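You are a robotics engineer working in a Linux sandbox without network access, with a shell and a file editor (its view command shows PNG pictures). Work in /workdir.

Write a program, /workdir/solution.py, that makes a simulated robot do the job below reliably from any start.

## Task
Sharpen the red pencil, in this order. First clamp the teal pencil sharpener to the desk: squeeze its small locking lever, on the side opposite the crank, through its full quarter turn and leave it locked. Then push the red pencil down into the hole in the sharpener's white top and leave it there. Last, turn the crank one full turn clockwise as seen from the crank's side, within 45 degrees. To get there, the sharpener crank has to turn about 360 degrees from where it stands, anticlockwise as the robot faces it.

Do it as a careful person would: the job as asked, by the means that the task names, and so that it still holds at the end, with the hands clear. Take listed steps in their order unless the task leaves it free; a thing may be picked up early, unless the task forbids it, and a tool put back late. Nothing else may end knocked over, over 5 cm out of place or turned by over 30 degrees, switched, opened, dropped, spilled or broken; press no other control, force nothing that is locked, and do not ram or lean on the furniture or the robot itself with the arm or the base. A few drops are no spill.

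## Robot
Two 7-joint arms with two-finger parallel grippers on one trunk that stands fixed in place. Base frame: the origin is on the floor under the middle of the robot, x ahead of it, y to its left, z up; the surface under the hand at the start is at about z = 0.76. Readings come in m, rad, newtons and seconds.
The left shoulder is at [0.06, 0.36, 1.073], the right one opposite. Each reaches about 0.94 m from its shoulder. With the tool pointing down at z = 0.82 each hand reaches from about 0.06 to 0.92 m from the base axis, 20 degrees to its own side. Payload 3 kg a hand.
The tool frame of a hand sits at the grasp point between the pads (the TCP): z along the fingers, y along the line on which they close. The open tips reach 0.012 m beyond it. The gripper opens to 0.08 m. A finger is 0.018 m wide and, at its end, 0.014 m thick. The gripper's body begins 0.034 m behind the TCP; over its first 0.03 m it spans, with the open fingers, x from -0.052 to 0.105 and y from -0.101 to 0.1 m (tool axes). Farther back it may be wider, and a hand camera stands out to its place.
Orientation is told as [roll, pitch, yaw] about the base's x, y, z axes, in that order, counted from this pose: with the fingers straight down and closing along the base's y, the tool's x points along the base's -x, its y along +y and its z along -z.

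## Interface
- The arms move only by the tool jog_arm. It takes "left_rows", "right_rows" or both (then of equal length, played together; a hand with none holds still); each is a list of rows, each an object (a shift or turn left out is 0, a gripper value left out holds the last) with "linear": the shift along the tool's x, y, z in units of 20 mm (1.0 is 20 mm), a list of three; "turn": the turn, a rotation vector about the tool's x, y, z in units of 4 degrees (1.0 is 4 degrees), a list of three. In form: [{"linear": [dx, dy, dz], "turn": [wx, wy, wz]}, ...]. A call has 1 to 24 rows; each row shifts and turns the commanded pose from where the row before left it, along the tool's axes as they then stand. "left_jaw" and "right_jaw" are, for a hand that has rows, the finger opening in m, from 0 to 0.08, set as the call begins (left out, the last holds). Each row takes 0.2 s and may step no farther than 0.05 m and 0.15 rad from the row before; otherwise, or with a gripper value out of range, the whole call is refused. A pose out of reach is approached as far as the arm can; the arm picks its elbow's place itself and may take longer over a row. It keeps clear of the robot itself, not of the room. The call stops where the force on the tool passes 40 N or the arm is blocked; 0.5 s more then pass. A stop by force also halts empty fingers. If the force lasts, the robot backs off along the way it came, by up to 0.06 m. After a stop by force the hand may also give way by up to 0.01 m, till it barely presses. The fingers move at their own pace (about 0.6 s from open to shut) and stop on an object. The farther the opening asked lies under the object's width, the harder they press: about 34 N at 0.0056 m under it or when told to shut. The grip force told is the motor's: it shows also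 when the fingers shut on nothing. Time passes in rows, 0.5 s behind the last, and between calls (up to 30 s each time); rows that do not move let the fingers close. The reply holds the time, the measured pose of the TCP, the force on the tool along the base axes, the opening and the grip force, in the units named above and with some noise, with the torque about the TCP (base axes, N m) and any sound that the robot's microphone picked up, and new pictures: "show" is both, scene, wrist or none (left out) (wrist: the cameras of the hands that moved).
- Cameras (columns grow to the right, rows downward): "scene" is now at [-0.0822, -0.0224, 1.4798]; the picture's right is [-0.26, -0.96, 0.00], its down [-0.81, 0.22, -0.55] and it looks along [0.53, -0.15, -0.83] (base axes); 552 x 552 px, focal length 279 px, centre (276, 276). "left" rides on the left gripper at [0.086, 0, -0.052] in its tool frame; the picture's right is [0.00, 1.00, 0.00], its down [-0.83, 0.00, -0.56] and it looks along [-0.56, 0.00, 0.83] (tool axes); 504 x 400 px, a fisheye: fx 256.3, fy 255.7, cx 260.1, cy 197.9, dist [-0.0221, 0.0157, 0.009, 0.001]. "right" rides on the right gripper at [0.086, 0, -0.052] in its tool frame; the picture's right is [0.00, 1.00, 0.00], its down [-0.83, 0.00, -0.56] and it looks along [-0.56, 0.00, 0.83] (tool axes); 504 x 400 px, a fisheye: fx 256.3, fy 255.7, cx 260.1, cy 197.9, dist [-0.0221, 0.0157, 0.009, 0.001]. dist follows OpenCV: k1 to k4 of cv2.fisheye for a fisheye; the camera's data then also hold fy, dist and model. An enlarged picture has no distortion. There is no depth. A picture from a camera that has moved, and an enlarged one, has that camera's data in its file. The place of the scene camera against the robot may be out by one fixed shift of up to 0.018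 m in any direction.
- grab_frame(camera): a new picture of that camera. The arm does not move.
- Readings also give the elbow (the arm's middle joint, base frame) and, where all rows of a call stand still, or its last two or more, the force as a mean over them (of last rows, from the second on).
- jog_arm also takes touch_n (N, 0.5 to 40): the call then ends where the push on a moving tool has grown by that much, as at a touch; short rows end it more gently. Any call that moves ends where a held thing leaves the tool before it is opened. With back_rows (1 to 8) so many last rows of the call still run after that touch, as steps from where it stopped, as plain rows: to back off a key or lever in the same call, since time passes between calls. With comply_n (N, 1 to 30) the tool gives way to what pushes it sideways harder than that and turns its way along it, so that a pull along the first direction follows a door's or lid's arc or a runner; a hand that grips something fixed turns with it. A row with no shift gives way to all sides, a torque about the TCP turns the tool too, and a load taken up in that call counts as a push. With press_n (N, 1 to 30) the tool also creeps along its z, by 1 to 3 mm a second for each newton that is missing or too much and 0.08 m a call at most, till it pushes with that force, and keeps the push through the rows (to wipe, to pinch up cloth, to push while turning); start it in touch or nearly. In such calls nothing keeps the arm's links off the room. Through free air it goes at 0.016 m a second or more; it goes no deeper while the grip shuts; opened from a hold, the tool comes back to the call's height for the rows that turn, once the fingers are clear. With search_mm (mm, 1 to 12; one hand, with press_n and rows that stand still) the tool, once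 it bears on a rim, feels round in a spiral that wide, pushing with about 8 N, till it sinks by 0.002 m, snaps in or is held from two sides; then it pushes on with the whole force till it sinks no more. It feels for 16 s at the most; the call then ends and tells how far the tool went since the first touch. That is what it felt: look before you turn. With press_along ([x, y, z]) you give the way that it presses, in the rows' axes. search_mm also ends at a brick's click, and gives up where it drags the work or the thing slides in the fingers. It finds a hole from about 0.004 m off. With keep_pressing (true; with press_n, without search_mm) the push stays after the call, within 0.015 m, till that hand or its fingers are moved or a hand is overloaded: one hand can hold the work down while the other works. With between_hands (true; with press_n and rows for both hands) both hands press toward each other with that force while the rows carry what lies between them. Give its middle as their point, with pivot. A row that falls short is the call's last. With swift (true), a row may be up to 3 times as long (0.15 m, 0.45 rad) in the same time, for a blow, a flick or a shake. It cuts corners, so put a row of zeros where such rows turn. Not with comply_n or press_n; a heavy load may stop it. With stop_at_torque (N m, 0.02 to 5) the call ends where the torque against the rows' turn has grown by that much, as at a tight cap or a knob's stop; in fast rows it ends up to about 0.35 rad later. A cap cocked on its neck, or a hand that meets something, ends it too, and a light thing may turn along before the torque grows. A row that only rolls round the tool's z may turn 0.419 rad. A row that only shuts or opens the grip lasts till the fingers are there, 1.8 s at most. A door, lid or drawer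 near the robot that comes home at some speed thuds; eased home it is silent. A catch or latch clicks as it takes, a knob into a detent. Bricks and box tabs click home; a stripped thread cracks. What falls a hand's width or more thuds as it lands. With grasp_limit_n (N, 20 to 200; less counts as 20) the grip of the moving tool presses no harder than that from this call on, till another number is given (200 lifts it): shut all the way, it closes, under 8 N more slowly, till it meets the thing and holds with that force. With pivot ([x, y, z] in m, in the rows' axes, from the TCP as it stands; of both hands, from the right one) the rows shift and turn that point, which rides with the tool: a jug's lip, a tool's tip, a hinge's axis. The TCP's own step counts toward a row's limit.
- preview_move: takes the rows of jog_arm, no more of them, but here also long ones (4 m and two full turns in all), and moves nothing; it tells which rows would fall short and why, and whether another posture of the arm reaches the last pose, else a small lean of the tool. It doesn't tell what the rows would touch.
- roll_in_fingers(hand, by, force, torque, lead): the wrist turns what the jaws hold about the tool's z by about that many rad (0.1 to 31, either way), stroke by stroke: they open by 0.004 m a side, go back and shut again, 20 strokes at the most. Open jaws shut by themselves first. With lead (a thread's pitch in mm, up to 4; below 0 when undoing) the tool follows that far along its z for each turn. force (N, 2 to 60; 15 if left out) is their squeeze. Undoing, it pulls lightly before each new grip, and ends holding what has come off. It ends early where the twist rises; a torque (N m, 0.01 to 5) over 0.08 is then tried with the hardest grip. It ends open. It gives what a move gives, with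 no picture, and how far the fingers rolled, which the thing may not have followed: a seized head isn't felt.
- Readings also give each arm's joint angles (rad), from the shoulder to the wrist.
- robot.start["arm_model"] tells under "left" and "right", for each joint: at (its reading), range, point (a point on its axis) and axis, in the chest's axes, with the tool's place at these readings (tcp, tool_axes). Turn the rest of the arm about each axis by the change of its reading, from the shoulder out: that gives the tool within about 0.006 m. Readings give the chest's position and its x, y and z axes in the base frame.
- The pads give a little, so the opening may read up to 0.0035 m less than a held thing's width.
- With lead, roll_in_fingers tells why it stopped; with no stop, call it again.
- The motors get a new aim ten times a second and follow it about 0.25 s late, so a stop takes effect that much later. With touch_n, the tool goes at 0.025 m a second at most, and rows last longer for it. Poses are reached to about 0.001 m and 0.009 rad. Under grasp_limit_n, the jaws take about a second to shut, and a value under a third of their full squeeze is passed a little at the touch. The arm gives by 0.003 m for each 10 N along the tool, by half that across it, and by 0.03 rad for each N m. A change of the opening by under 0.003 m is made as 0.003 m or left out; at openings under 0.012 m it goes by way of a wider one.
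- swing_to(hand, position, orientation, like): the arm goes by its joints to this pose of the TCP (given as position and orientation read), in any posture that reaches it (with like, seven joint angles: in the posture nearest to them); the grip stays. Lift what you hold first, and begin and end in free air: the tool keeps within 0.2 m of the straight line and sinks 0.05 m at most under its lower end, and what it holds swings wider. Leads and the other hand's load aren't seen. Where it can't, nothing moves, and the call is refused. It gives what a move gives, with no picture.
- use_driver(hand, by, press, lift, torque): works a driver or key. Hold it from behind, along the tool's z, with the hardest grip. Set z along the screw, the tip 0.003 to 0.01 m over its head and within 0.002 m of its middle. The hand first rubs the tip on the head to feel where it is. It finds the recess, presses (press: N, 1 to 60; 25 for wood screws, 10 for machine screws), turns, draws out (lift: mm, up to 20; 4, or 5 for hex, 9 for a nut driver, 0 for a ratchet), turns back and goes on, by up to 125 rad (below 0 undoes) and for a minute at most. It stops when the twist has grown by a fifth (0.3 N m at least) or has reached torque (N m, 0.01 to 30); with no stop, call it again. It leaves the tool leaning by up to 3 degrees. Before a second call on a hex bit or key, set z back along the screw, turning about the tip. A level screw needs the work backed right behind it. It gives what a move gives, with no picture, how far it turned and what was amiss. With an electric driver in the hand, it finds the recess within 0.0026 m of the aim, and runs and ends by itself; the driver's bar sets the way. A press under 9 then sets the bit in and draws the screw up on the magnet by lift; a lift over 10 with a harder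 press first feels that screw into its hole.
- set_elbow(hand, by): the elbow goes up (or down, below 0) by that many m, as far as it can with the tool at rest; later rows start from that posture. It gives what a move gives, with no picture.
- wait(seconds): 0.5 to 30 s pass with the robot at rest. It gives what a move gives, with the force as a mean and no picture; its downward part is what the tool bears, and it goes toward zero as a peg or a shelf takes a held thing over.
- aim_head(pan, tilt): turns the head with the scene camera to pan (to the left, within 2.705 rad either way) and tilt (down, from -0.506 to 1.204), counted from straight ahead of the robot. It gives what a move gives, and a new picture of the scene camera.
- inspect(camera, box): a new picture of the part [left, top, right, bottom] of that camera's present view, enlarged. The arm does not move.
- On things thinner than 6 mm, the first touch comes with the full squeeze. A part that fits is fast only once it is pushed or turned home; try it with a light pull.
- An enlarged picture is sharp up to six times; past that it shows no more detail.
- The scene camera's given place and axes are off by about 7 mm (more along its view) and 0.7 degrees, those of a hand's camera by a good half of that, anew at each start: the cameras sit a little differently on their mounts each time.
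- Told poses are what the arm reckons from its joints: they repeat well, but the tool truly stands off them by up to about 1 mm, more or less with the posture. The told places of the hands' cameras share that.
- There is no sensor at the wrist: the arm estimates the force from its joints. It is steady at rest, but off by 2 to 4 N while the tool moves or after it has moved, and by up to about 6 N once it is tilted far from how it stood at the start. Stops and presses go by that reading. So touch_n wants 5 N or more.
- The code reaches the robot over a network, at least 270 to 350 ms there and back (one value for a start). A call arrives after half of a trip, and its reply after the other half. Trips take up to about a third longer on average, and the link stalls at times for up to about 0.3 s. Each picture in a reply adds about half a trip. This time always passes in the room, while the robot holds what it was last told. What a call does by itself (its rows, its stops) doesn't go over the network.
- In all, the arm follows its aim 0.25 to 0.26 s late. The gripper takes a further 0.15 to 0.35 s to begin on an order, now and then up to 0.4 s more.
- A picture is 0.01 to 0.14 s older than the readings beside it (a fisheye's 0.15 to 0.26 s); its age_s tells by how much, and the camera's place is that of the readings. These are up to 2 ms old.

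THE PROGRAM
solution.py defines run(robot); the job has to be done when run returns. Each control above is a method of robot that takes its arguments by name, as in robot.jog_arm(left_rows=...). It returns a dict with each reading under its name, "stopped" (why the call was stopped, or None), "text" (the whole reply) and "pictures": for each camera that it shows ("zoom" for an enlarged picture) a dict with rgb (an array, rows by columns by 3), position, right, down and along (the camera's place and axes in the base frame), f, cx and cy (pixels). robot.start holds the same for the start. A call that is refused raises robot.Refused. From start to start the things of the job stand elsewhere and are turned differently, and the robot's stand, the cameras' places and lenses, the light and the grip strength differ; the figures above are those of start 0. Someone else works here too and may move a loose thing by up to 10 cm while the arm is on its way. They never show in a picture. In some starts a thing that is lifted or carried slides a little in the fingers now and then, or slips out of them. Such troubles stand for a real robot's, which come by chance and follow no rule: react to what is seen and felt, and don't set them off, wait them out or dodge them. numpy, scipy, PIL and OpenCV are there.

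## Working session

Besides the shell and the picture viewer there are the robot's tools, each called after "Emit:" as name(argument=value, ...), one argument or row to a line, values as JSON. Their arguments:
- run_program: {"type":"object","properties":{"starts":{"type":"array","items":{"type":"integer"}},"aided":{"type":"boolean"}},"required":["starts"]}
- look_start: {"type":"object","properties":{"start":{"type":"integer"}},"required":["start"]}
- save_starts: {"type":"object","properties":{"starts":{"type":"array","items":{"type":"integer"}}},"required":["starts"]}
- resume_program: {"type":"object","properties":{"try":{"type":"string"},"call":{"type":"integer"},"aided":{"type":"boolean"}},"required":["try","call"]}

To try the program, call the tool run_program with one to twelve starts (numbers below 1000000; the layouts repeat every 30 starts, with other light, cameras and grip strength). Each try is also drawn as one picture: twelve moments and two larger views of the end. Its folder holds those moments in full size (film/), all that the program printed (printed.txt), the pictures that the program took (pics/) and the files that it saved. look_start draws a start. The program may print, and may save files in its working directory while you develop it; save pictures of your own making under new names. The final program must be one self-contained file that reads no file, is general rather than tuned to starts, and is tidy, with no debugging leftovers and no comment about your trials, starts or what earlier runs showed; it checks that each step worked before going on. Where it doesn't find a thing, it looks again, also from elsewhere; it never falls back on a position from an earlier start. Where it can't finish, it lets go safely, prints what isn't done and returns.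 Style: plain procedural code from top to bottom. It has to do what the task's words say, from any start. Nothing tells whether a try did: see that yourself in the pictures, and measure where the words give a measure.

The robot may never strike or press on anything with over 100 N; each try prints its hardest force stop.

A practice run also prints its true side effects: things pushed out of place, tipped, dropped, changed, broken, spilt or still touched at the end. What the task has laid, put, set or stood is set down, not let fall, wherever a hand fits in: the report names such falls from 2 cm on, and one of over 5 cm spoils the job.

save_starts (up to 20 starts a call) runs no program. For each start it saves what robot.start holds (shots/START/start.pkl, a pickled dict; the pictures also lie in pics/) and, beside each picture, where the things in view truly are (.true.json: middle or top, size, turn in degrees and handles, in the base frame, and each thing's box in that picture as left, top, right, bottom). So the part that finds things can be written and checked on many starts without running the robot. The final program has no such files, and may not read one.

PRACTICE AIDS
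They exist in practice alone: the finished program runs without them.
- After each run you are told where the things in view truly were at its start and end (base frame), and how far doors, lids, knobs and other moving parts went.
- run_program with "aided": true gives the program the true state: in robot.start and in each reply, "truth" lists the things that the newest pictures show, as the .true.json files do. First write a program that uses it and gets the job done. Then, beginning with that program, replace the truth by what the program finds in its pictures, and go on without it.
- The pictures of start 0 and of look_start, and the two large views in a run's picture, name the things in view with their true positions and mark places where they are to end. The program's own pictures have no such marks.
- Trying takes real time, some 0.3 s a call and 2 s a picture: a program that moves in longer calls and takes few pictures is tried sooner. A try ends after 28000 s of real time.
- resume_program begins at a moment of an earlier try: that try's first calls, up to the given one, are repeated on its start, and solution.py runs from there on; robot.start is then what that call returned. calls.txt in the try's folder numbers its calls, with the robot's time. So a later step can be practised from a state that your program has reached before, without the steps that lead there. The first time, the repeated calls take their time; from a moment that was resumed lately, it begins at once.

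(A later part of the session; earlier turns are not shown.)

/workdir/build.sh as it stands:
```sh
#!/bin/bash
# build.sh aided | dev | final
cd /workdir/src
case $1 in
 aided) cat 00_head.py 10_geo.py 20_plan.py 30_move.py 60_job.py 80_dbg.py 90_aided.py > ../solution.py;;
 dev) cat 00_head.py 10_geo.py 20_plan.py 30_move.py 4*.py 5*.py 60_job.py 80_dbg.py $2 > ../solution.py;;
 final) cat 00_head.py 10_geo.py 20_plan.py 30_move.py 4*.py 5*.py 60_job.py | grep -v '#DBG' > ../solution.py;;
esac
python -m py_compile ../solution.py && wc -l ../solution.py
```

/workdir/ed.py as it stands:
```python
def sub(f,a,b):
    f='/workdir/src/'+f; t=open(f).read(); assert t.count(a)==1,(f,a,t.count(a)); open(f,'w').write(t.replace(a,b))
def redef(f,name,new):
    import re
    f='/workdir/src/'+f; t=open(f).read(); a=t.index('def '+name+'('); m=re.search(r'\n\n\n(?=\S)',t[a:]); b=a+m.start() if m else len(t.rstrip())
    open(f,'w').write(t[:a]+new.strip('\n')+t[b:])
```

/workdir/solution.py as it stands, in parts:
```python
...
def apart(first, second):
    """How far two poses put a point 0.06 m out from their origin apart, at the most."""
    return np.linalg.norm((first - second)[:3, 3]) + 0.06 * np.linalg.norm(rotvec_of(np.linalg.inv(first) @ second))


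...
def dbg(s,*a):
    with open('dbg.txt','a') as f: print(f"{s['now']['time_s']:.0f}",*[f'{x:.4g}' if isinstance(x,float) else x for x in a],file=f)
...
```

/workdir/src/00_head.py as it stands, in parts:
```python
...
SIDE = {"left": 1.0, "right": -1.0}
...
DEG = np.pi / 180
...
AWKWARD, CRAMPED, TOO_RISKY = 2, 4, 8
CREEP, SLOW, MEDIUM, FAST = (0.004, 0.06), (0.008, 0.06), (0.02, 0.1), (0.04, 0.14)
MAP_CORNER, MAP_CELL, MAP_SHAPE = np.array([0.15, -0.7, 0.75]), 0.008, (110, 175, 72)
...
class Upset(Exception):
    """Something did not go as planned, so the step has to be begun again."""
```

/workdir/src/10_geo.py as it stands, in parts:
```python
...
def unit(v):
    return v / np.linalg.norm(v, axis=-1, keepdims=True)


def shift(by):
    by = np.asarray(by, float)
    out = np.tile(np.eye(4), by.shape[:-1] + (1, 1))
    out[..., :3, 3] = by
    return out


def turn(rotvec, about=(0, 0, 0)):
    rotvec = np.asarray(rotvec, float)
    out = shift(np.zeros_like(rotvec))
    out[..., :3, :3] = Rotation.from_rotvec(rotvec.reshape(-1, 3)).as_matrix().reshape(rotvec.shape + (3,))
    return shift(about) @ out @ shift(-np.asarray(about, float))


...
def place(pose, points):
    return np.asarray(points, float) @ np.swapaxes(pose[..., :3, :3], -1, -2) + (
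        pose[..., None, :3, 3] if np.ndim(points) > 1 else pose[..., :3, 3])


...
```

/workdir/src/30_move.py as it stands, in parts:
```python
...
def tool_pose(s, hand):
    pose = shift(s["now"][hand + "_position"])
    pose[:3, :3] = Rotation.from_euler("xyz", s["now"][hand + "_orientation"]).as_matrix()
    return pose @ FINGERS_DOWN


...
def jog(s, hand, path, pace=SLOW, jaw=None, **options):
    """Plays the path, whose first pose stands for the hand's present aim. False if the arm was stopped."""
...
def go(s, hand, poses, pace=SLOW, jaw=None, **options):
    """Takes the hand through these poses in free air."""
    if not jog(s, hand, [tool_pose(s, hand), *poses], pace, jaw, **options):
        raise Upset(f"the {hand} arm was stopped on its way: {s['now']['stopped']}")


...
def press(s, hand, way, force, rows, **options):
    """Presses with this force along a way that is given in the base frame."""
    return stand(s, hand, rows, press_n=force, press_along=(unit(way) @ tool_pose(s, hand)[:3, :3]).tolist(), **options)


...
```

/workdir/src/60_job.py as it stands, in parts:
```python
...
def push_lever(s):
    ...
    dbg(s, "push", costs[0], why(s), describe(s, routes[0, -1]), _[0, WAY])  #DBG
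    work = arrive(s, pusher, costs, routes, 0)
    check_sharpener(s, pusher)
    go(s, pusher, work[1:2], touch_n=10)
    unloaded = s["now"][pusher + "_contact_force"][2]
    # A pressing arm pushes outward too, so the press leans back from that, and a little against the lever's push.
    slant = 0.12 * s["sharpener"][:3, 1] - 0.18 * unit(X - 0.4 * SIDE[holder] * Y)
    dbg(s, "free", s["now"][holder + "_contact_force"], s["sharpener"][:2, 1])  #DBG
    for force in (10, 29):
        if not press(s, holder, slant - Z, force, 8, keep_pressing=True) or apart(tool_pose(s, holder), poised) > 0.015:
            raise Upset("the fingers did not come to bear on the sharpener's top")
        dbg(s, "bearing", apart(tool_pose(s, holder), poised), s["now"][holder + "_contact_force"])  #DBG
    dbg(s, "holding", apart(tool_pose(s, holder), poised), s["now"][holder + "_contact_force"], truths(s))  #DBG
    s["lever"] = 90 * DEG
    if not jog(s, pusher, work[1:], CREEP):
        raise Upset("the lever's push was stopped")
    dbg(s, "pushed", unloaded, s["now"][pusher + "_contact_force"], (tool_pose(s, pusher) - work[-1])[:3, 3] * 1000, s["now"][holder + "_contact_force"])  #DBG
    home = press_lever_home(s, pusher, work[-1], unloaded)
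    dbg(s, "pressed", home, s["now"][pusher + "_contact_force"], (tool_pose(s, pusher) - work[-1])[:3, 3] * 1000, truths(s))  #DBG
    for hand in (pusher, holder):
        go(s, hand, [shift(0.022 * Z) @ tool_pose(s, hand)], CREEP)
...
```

Emit:
resume_program(
  try="045_start358",
  call=66,
)

```text
start 358: the program ran to its end; ended at 144 s after 15 calls; force stops 0; side effects: sharpener is still touched; picture: runs/046_start358/film.png
truly, at the start (base frame, m): suction lever middle [0.647, 0.087, 0.803], turned to 0.0 degrees (shut 0.0, open 90.0); coloured pencil middle [0.298, 0.0, 0.763], turned -59.0 degrees; sharpener hole top [0.636, 0.044, 0.845], turned -15.0 degrees; sharpener crank middle [0.623, -0.006, 0.851], turned to 0.0 degrees (shut 0.0, open 360.0); rubber stamp middle [0.67, -0.27, 0.799], turned -78.0 degrees; reading record card middle [0.56, -0.345, 0.76], turned -90.0 degrees; dial middle [0.74, -0.16, 0.808], turned to 0.0 degrees (shut 0.0, open 355.0); scribbled card middle [0.6, 0.26, 0.76], its own corners [[0.544, 0.309, 0.76], [0.583, 0.188, 0.76], [0.656, 0.211, 0.76], [0.617, 0.332, 0.76]], 100% lying open; pencil sharpener middle [0.636, 0.044, 0.82], turned -15.0 degrees; reading timer middle [0.74, -0.16, 0.777], turned -90.0 degrees; shavings tray middle [0.625, 0.047, 0.789], turned -15.0 degrees; the mystery of the old mill cover middle [0.462, 0.468, 0.804], turned to -0.0 degrees (shut 0.0, open 178.0); paperback book middle [0.462, 0.468, 0.799], turned -49.0 degrees; hattie and the kite cover middle [0.46, 0.466, 0.794], turned to -0.0 degrees (shut 0.0, open 178.0); coloured pencil middle [0.45, -0.451, 0.763], turned 90.0 degrees; paperback book middle [0.46, 0.466, 0.787], turned -49.0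 degrees
truly, at the end (base frame, m): suction lever middle [0.647, 0.087, 0.803], turned to 0.0 degrees (shut 0.0, open 90.0); coloured pencil middle [0.298, 0.0, 0.763], turned -59.0 degrees; sharpener hole top [0.636, 0.044, 0.845], turned -15.0 degrees; sharpener crank middle [0.623, -0.006, 0.851], turned to 0.0 degrees (shut 0.0, open 360.0); pencil sharpener middle [0.636, 0.044, 0.82], turned -15.0 degrees; shavings tray middle [0.625, 0.047, 0.789], turned -15.0 degrees; scribbled card middle [0.6, 0.26, 0.76], its own corners [[0.544, 0.309, 0.76], [0.583, 0.188, 0.76], [0.656, 0.211, 0.76], [0.617, 0.332, 0.76]], 100% lying open; desk lamp middle [0.865, 0.025, 0.988], turned -20.0 degrees; dial middle [0.74, -0.16, 0.808], turned to 0.0 degrees (shut 0.0, open 355.0); reading timer middle [0.74, -0.16, 0.777], turned -90.0 degrees; desk lamp switch middle [0.934, 0.076, 0.782], slid to -0.0 (shut 0.0, open 0.002); rubber stamp middle [0.67, -0.27, 0.799], turned -78.0 degrees; sponge middle [0.86, -0.18, 0.776]; house drawing middle [0.77, 0.44, 0.76], its own corners [[0.696, 0.545, 0.76], [0.696, 0.335, 0.76], [0.844, 0.335, 0.761], [0.844, 0.545, 0.76]], 100% lying open; desk lamp cord middle [0.95, 0.328, 0.771]; reading record card middle [0.56, -0.345, 0.76], turned -90.0 degrees
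truly, parts that move: suction lever turns from 0 (shut) to 90 (open) degrees: 0 at the start, 0 to 0 on the way, 0 at the end; sharpener crank turns from 0 (shut) to 360 (open) degrees: 0 at the start, 0 to 0 on the way, 0 at the end; dial turns from 0 (shut) to 355 (open) degrees: 0 at the start, 0 to 0 on the way, 0 at the end; the mystery of the old mill cover turns from 0 (shut) to 178 (open) degrees: -0 at the start, -0 to -0 on the way, -0 at the end; hattie and the kite cover turns from 0 (shut) to 178 (open) degrees: -0 at the start, -0 to -0 on the way, -0 at the end; puzzle club cover turns from 0 (shut) to 178 (open) degrees: -0 at the start, -0 to -0 on the way, -0 at the end; the lilac summer cover turns from 0 (shut) to 178 (open) degrees: -0 at the start, -0 to -0 on the way, -0 at the end; winding key turns from 0 (shut) to 1440 (open) degrees: -0 at the start, -0 to -0 on the way, -0 at the end
right [-0.002, -1.044, 1.67] [0.529, 0.648, -0.117, 1.752, 1.466, 1.023, -2.265] 29.1 [0.6759, 0.0957, 0.8216] [0.004, 0.906, 1.32]
start [636.1  38.  896.3] [1.3, -1.8, -1.6] [0.0, 0.11, 0.35] [0.1, -0.8, 1.0] None
0 [636.3  37.7 895.5] [0.8, -1.7, -1.3] [-0.06, 0.04, 0.33] [-0.4, -1.2, 1.3] None
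1 [636.3  37.7 895.7] [0.7, -1.9, -1.4] [-0.04, 0.04, 0.31] [-0.4, -1.1, 1.2] None
2 [636.4  37.9 894.4] [0.8, -1.9, -1.4] [-0.01, 0.04, 0.3] [-0.4, -1.1, 1.2] None
3 [636.5  37.8 893.9] [0.5, -1.8, -0.6] [-0.03, 0.08, 0.27] [-0.3, -1.1, 1.3] None
4 [636.5  37.8 893.8] [0.2, -1.7, 1.0] [-0.01, 0.1, 0.26] [-0.3, -1.1, 1.2] None
5 [636.5  37.8 893.8] [-0.5, -2.1, 3.4] [-0.02, 0.11, 0.28] [-0.4, -1.1, 1.2] None
6 [636.5  37.8 893.8] [-0.2, -2.1, 3.3] [-0.02, 0.1, 0.29] [-0.4, -1.2, 1.2] None
7 [636.5  37.8 893.8] [-1.0, -2.5, 5.2] [0.0, 0.12, 0.27] [-0.3, -1.2, 1.3] None
8 [636.5  37.8 893.8] [-1.7, -2.7, 7.2] [0.0, 0.13, 0.24] [-0.3, -1.1, 1.2] None
9 [636.5  37.8 893.8] [-1.6, -2.7, 7.2] [0.01, 0.14, 0.26] [-0.4, -1.1, 1.2] None
10 [636.5  37.8 893.8] [-3.1, -5.0, 9.6] [0.0, 0.16, 0.27] [-0.4, -1.2, 1.3] None
11 [636.5  37.8 893.8] [-3.7, -5.1, 11.4] [0.0, 0.18, 0.25] [-0.4, -1.2, 1.3] None
```

```bash
cd /workdir; grep -n " 21[0-4]\.[0-9] s" runs/040_start270/calls.txt; cat > src/95_lift.py <<'E'


def run(robot):
    s = {"robot": robot, "now": dict(robot.start)}
    hand = "right" if s["now"]["right_position"][2] > s["now"]["left_position"][2] else "left"
    def show(t):
        n = s["now"]
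        print(t, np.array(n[hand + "_position"]) * 1000, n[hand + "_contact_force"], n["stopped"])
    yaw = (-105 if hand == "right" else -2) * DEG
    slant = 0.12 * place(turn(yaw * Z), Y) - 0.18 * unit(X - 0.4 * SIDE[hand] * Y)
    poised = tool_pose(s, hand)
    for k in range(4):
        jog(s, hand, [poised, shift(-0.006 * Z) @ poised], (0.001, 0.06))
        show("touch")
        press(s, hand, slant - Z, 29, 10, keep_pressing=True)
        show("press")
        jog(s, hand, [poised, shift(0.022 * Z) @ poised], CREEP)
        show("lift")
        jog(s, hand, [tool_pose(s, hand), poised], CREEP)
E
./build.sh dev 95_lift.py
```

```text
91:91 210.0 s grab_frame
92:92 212.5 s jog_arm
93:93 213.7 s jog_arm
1512 ../solution.py
```

Emit:
resume_program(
  try="045_start358",
  call=66,
)

```text
start 358: the program ran to its end; ended at 163 s after 16 calls; force stops 0; side effects: none; picture: runs/047_start358/film.png
truly, at the start (base frame, m): suction lever middle [0.647, 0.087, 0.803], turned to 0.0 degrees (shut 0.0, open 90.0); coloured pencil middle [0.298, 0.0, 0.763], turned -59.0 degrees; sharpener hole top [0.636, 0.044, 0.845], turned -15.0 degrees; sharpener crank middle [0.623, -0.006, 0.851], turned to 0.0 degrees (shut 0.0, open 360.0); rubber stamp middle [0.67, -0.27, 0.799], turned -78.0 degrees; reading record card middle [0.56, -0.345, 0.76], turned -90.0 degrees; dial middle [0.74, -0.16, 0.808], turned to 0.0 degrees (shut 0.0, open 355.0); scribbled card middle [0.6, 0.26, 0.76], its own corners [[0.544, 0.309, 0.76], [0.583, 0.188, 0.76], [0.656, 0.211, 0.76], [0.617, 0.332, 0.76]], 100% lying open; pencil sharpener middle [0.636, 0.044, 0.82], turned -15.0 degrees; reading timer middle [0.74, -0.16, 0.777], turned -90.0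 degrees; shavings tray middle [0.625, 0.047, 0.789], turned -15.0 degrees; the mystery of the old mill cover middle [0.462, 0.468, 0.804], turned to -0.0 degrees (shut 0.0, open 178.0); paperback book middle [0.462, 0.468, 0.799], turned -49.0 degrees; hattie and the kite cover middle [0.46, 0.466, 0.794], turned to -0.0 degrees (shut 0.0, open 178.0); coloured pencil middle [0.45, -0.451, 0.763], turned 90.0 degrees; paperback book middle [0.46, 0.466, 0.787], turned -49.0 degrees
truly, at the end (base frame, m): suction lever middle [0.647, 0.087, 0.803], turned to 0.0 degrees (shut 0.0, open 90.0); coloured pencil middle [0.298, 0.0, 0.763], turned -59.0 degrees; sharpener hole top [0.636, 0.044, 0.845], turned -15.0 degrees; sharpener crank middle [0.623, -0.006, 0.851], turned to -0.0 degrees (shut 0.0, open 360.0); pencil sharpener middle [0.636, 0.044, 0.82], turned -15.0 degrees; shavings tray middle [0.625, 0.047, 0.789], turned -15.0 degrees; scribbled card middle [0.6, 0.26, 0.76], its own corners [[0.544, 0.309, 0.76], [0.583, 0.188, 0.76], [0.656, 0.211, 0.76], [0.617, 0.332, 0.76]], 100% lying open; desk lamp middle [0.865, 0.025, 0.988], turned -20.0 degrees; dial middle [0.74, -0.16, 0.808], turned to 0.0 degrees (shut 0.0, open 355.0); reading timer middle [0.74, -0.16, 0.777], turned -90.0 degrees; desk lamp switch middle [0.934, 0.076, 0.782], slid to -0.0 (shut 0.0, open 0.002); rubber stamp middle [0.67, -0.27, 0.799], turned -78.0 degrees; sponge middle [0.86, -0.18, 0.776]; house drawing middle [0.77, 0.44, 0.76], its own corners [[0.696, 0.545, 0.76], [0.696, 0.335, 0.76], [0.844, 0.335, 0.761], [0.844, 0.545, 0.76]], 100% lying open; desk lamp cord middle [0.95, 0.328, 0.771]; reading record card middle [0.56, -0.345, 0.76], turned -90.0 degrees
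truly, parts that move: suction lever turns from 0 (shut) to 90 (open) degrees: 0 at the start, 0 to 0 on the way, 0 at the end; sharpener crank turns from 0 (shut) to 360 (open) degrees: 0 at the start, 0 to 0 on the way, -0 at the end; dial turns from 0 (shut) to 355 (open) degrees: 0 at the start, 0 to 0 on the way, 0 at the end; the mystery of the old mill cover turns from 0 (shut) to 178 (open) degrees: -0 at the start, -0 to -0 on the way, -0 at the end; hattie and the kite cover turns from 0 (shut) to 178 (open) degrees: -0 at the start, -0 to -0 on the way, -0 at the end; desk lamp switch slides from 0 (shut) to 2 (open) mm: -0 at the start, -0 to -0 on the way, -0 at the end
touch [636.2  37.9 893.7] [-0.3, -2.3, 4.8] None
press [636.1  37.7 893.5] [-4.0, -3.4, 29.9] None
lift [635.7  36.5 899.6] [2.0, -2.1, -1.0] None
touch [635.7  37.9 893.6] [-0.5, -3.6, 5.1] None
press [635.7  37.7 893.4] [-3.7, -4.3, 30.3] None
lift [635.3  37.4 900.1] [1.4, -2.4, -0.7] None
touch [636.   37.7 893.7] [-0.2, -2.9, 5.4] None
press [635.9  37.6 893.5] [-3.9, -3.6, 30.6] None
lift [635.6  37.  900.7] [1.2, -1.8, 0.1] None
touch [635.6  37.7 893.4] [-0.3, -2.6, 6.1] None
press [635.6  37.6 893.3] [-6.1, -4.7, 29.5] None
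lift [635.1  37.2 900.9] [1.0, -1.9, -0.4] None
```

Emit:
resume_program(
  try="040_start270",
  call=92,
)

```text
start 270: the program ran to its end; ended at 246 s after 16 calls; force stops 0; side effects: none; picture: runs/048_start270/film.png
truly, at the start (base frame, m): suction lever middle [0.575, -0.057, 0.803], turned to 0.0 degrees (shut 0.0, open 90.0); coloured pencil middle [0.407, 0.075, 0.763], turned -155.0 degrees; sharpener hole top [0.617, -0.072, 0.845], turned 71.0 degrees; sharpener crank middle [0.666, -0.089, 0.851], turned to 0.0 degrees (shut 0.0, open 360.0); desk lamp middle [0.865, 0.025, 0.988], turned -20.0 degrees; music box lid middle [0.699, -0.6, 0.85], turned to -0.0 degrees (shut 0.0, open 100.0); notepad middle [0.56, -0.49, 0.764], turned -88.0 degrees; reading record card middle [0.56, -0.345, 0.76], turned -90.0 degrees; scribbled card middle [0.6, 0.26, 0.76], its own corners [[0.544, 0.309, 0.76], [0.583, 0.188, 0.76], [0.656, 0.211, 0.76], [0.617, 0.332, 0.76]], 100% lying open; pencil sharpener middle [0.617, -0.072, 0.82], turned 71.0 degrees; coloured pencil middle [0.45, -0.451, 0.763], turned 90.0 degrees; rubber stamp middle [0.67, -0.27, 0.799], turned -78.0 degrees; winding key middle [0.628, -0.6, 0.796], turned to -0.0 degrees (shut 0.0, open 1440.0); coin middle [0.68, -0.46, 0.761], turned 0.0 degrees; felt board eraser middle [0.555, -0.61, 0.776], turned 8.0 degrees; ink pad middle [0.734, -0.37, 0.767], turned 0.0 degrees
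truly, at the end (base frame, m): suction lever middle [0.535, -0.07, 0.803], turned to 0.0 degrees (shut 0.0, open 90.0); coloured pencil middle [0.407, 0.075, 0.763], turned -155.0 degrees; sharpener hole top [0.579, -0.072, 0.845], turned 88.0 degrees; sharpener crank middle [0.631, -0.074, 0.851], turned to -0.4 degrees (shut 0.0, open 360.0); pencil sharpener middle [0.579, -0.072, 0.82], turned 88.0 degrees; shavings tray middle [0.579, -0.083, 0.789], turned 88.0 degrees; dial middle [0.74, -0.16, 0.808], turned to 0.0 degrees (shut 0.0, open 355.0); reading timer middle [0.74, -0.16, 0.777], turned -90.0 degrees; rubber stamp middle [0.67, -0.27, 0.799], turned -78.0 degrees; reading record card middle [0.56, -0.345, 0.76], turned -90.0 degrees; scribbled card middle [0.6, 0.26, 0.76], its own corners [[0.544, 0.309, 0.76], [0.583, 0.188, 0.76], [0.656, 0.211, 0.76], [0.617, 0.332, 0.76]], 100% lying open; sponge middle [0.86, -0.18, 0.776]; desk lamp middle [0.865, 0.025, 0.988], turned -20.0 degrees; ink pad middle [0.734, -0.37, 0.767], turned 0.0 degrees; ink pad lid middle [0.81, -0.37, 0.772], turned to 180.0 degrees (shut 0.0, open 180.0); coloured pencil middle [0.45, -0.451, 0.763], turned 90.0 degrees
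truly, parts that move: suction lever turns from 0 (shut) to 90 (open) degrees: 0 at the start, 0 to 0 on the way, 0 at the end; sharpener crank turns from 0 (shut) to 360 (open) degrees: 0 at the start, -0.4 to 0.2 on the way, -0.4 at the end; music box lid turns from 0 (shut) to 100 (open) degrees: -0 at the start, -0 to -0 on the way, -0 at the end; winding key turns from 0 (shut) to 1440 (open) degrees: -0 at the start, -0 to -0 on the way, -0 at the end; the mystery of the old mill cover turns from 0 (shut) to 178 (open) degrees: -0 at the start, -0 to -0 on the way, -0 at the end; hattie and the kite cover turns from 0 (shut) to 178 (open) degrees: -0 at the start, -0 to -0 on the way, -0 at the end; puzzle club cover turns from 0 (shut) to 178 (open) degrees: -0 at the start, -0 to -0 on the way, -0 at the end; the lilac summer cover turns from 0 (shut) to 178 (open) degrees: -0 at the start, -0 to -0 on the way, -0 at the end
touch [582.7 -67.2 893.8] [-3.5, 0.0, 6.8] None
press [582.7 -67.  893.6] [-3.3, -2.1, 29.8] None
lift [580.7 -64.7 901.2] [-1.1, -1.7, 0.6] None
touch [582.4 -67.5 893.5] [-3.2, 1.2, 5.8] None
press [582.4 -67.3 893.4] [-2.8, 0.3, 31.2] None
lift [580.4 -65.7 901. ] [-0.4, -0.8, -0.4] None
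touch [582.9 -66.7 893.6] [-2.3, 0.1, 5.9] None
press [582.9 -66.5 893.4] [-2.9, -1.7, 29.2] None
lift [581.1 -64.5 900.8] [-2.4, 0.8, -0.3] None
touch [583.  -66.8 893.7] [-3.2, -0.2, 4.5] None
press [583.  -66.6 893.5] [-3.3, -1.0, 30.0] None
lift [580.9 -64.6 899.6] [-1.1, -2.4, -0.4] None
```

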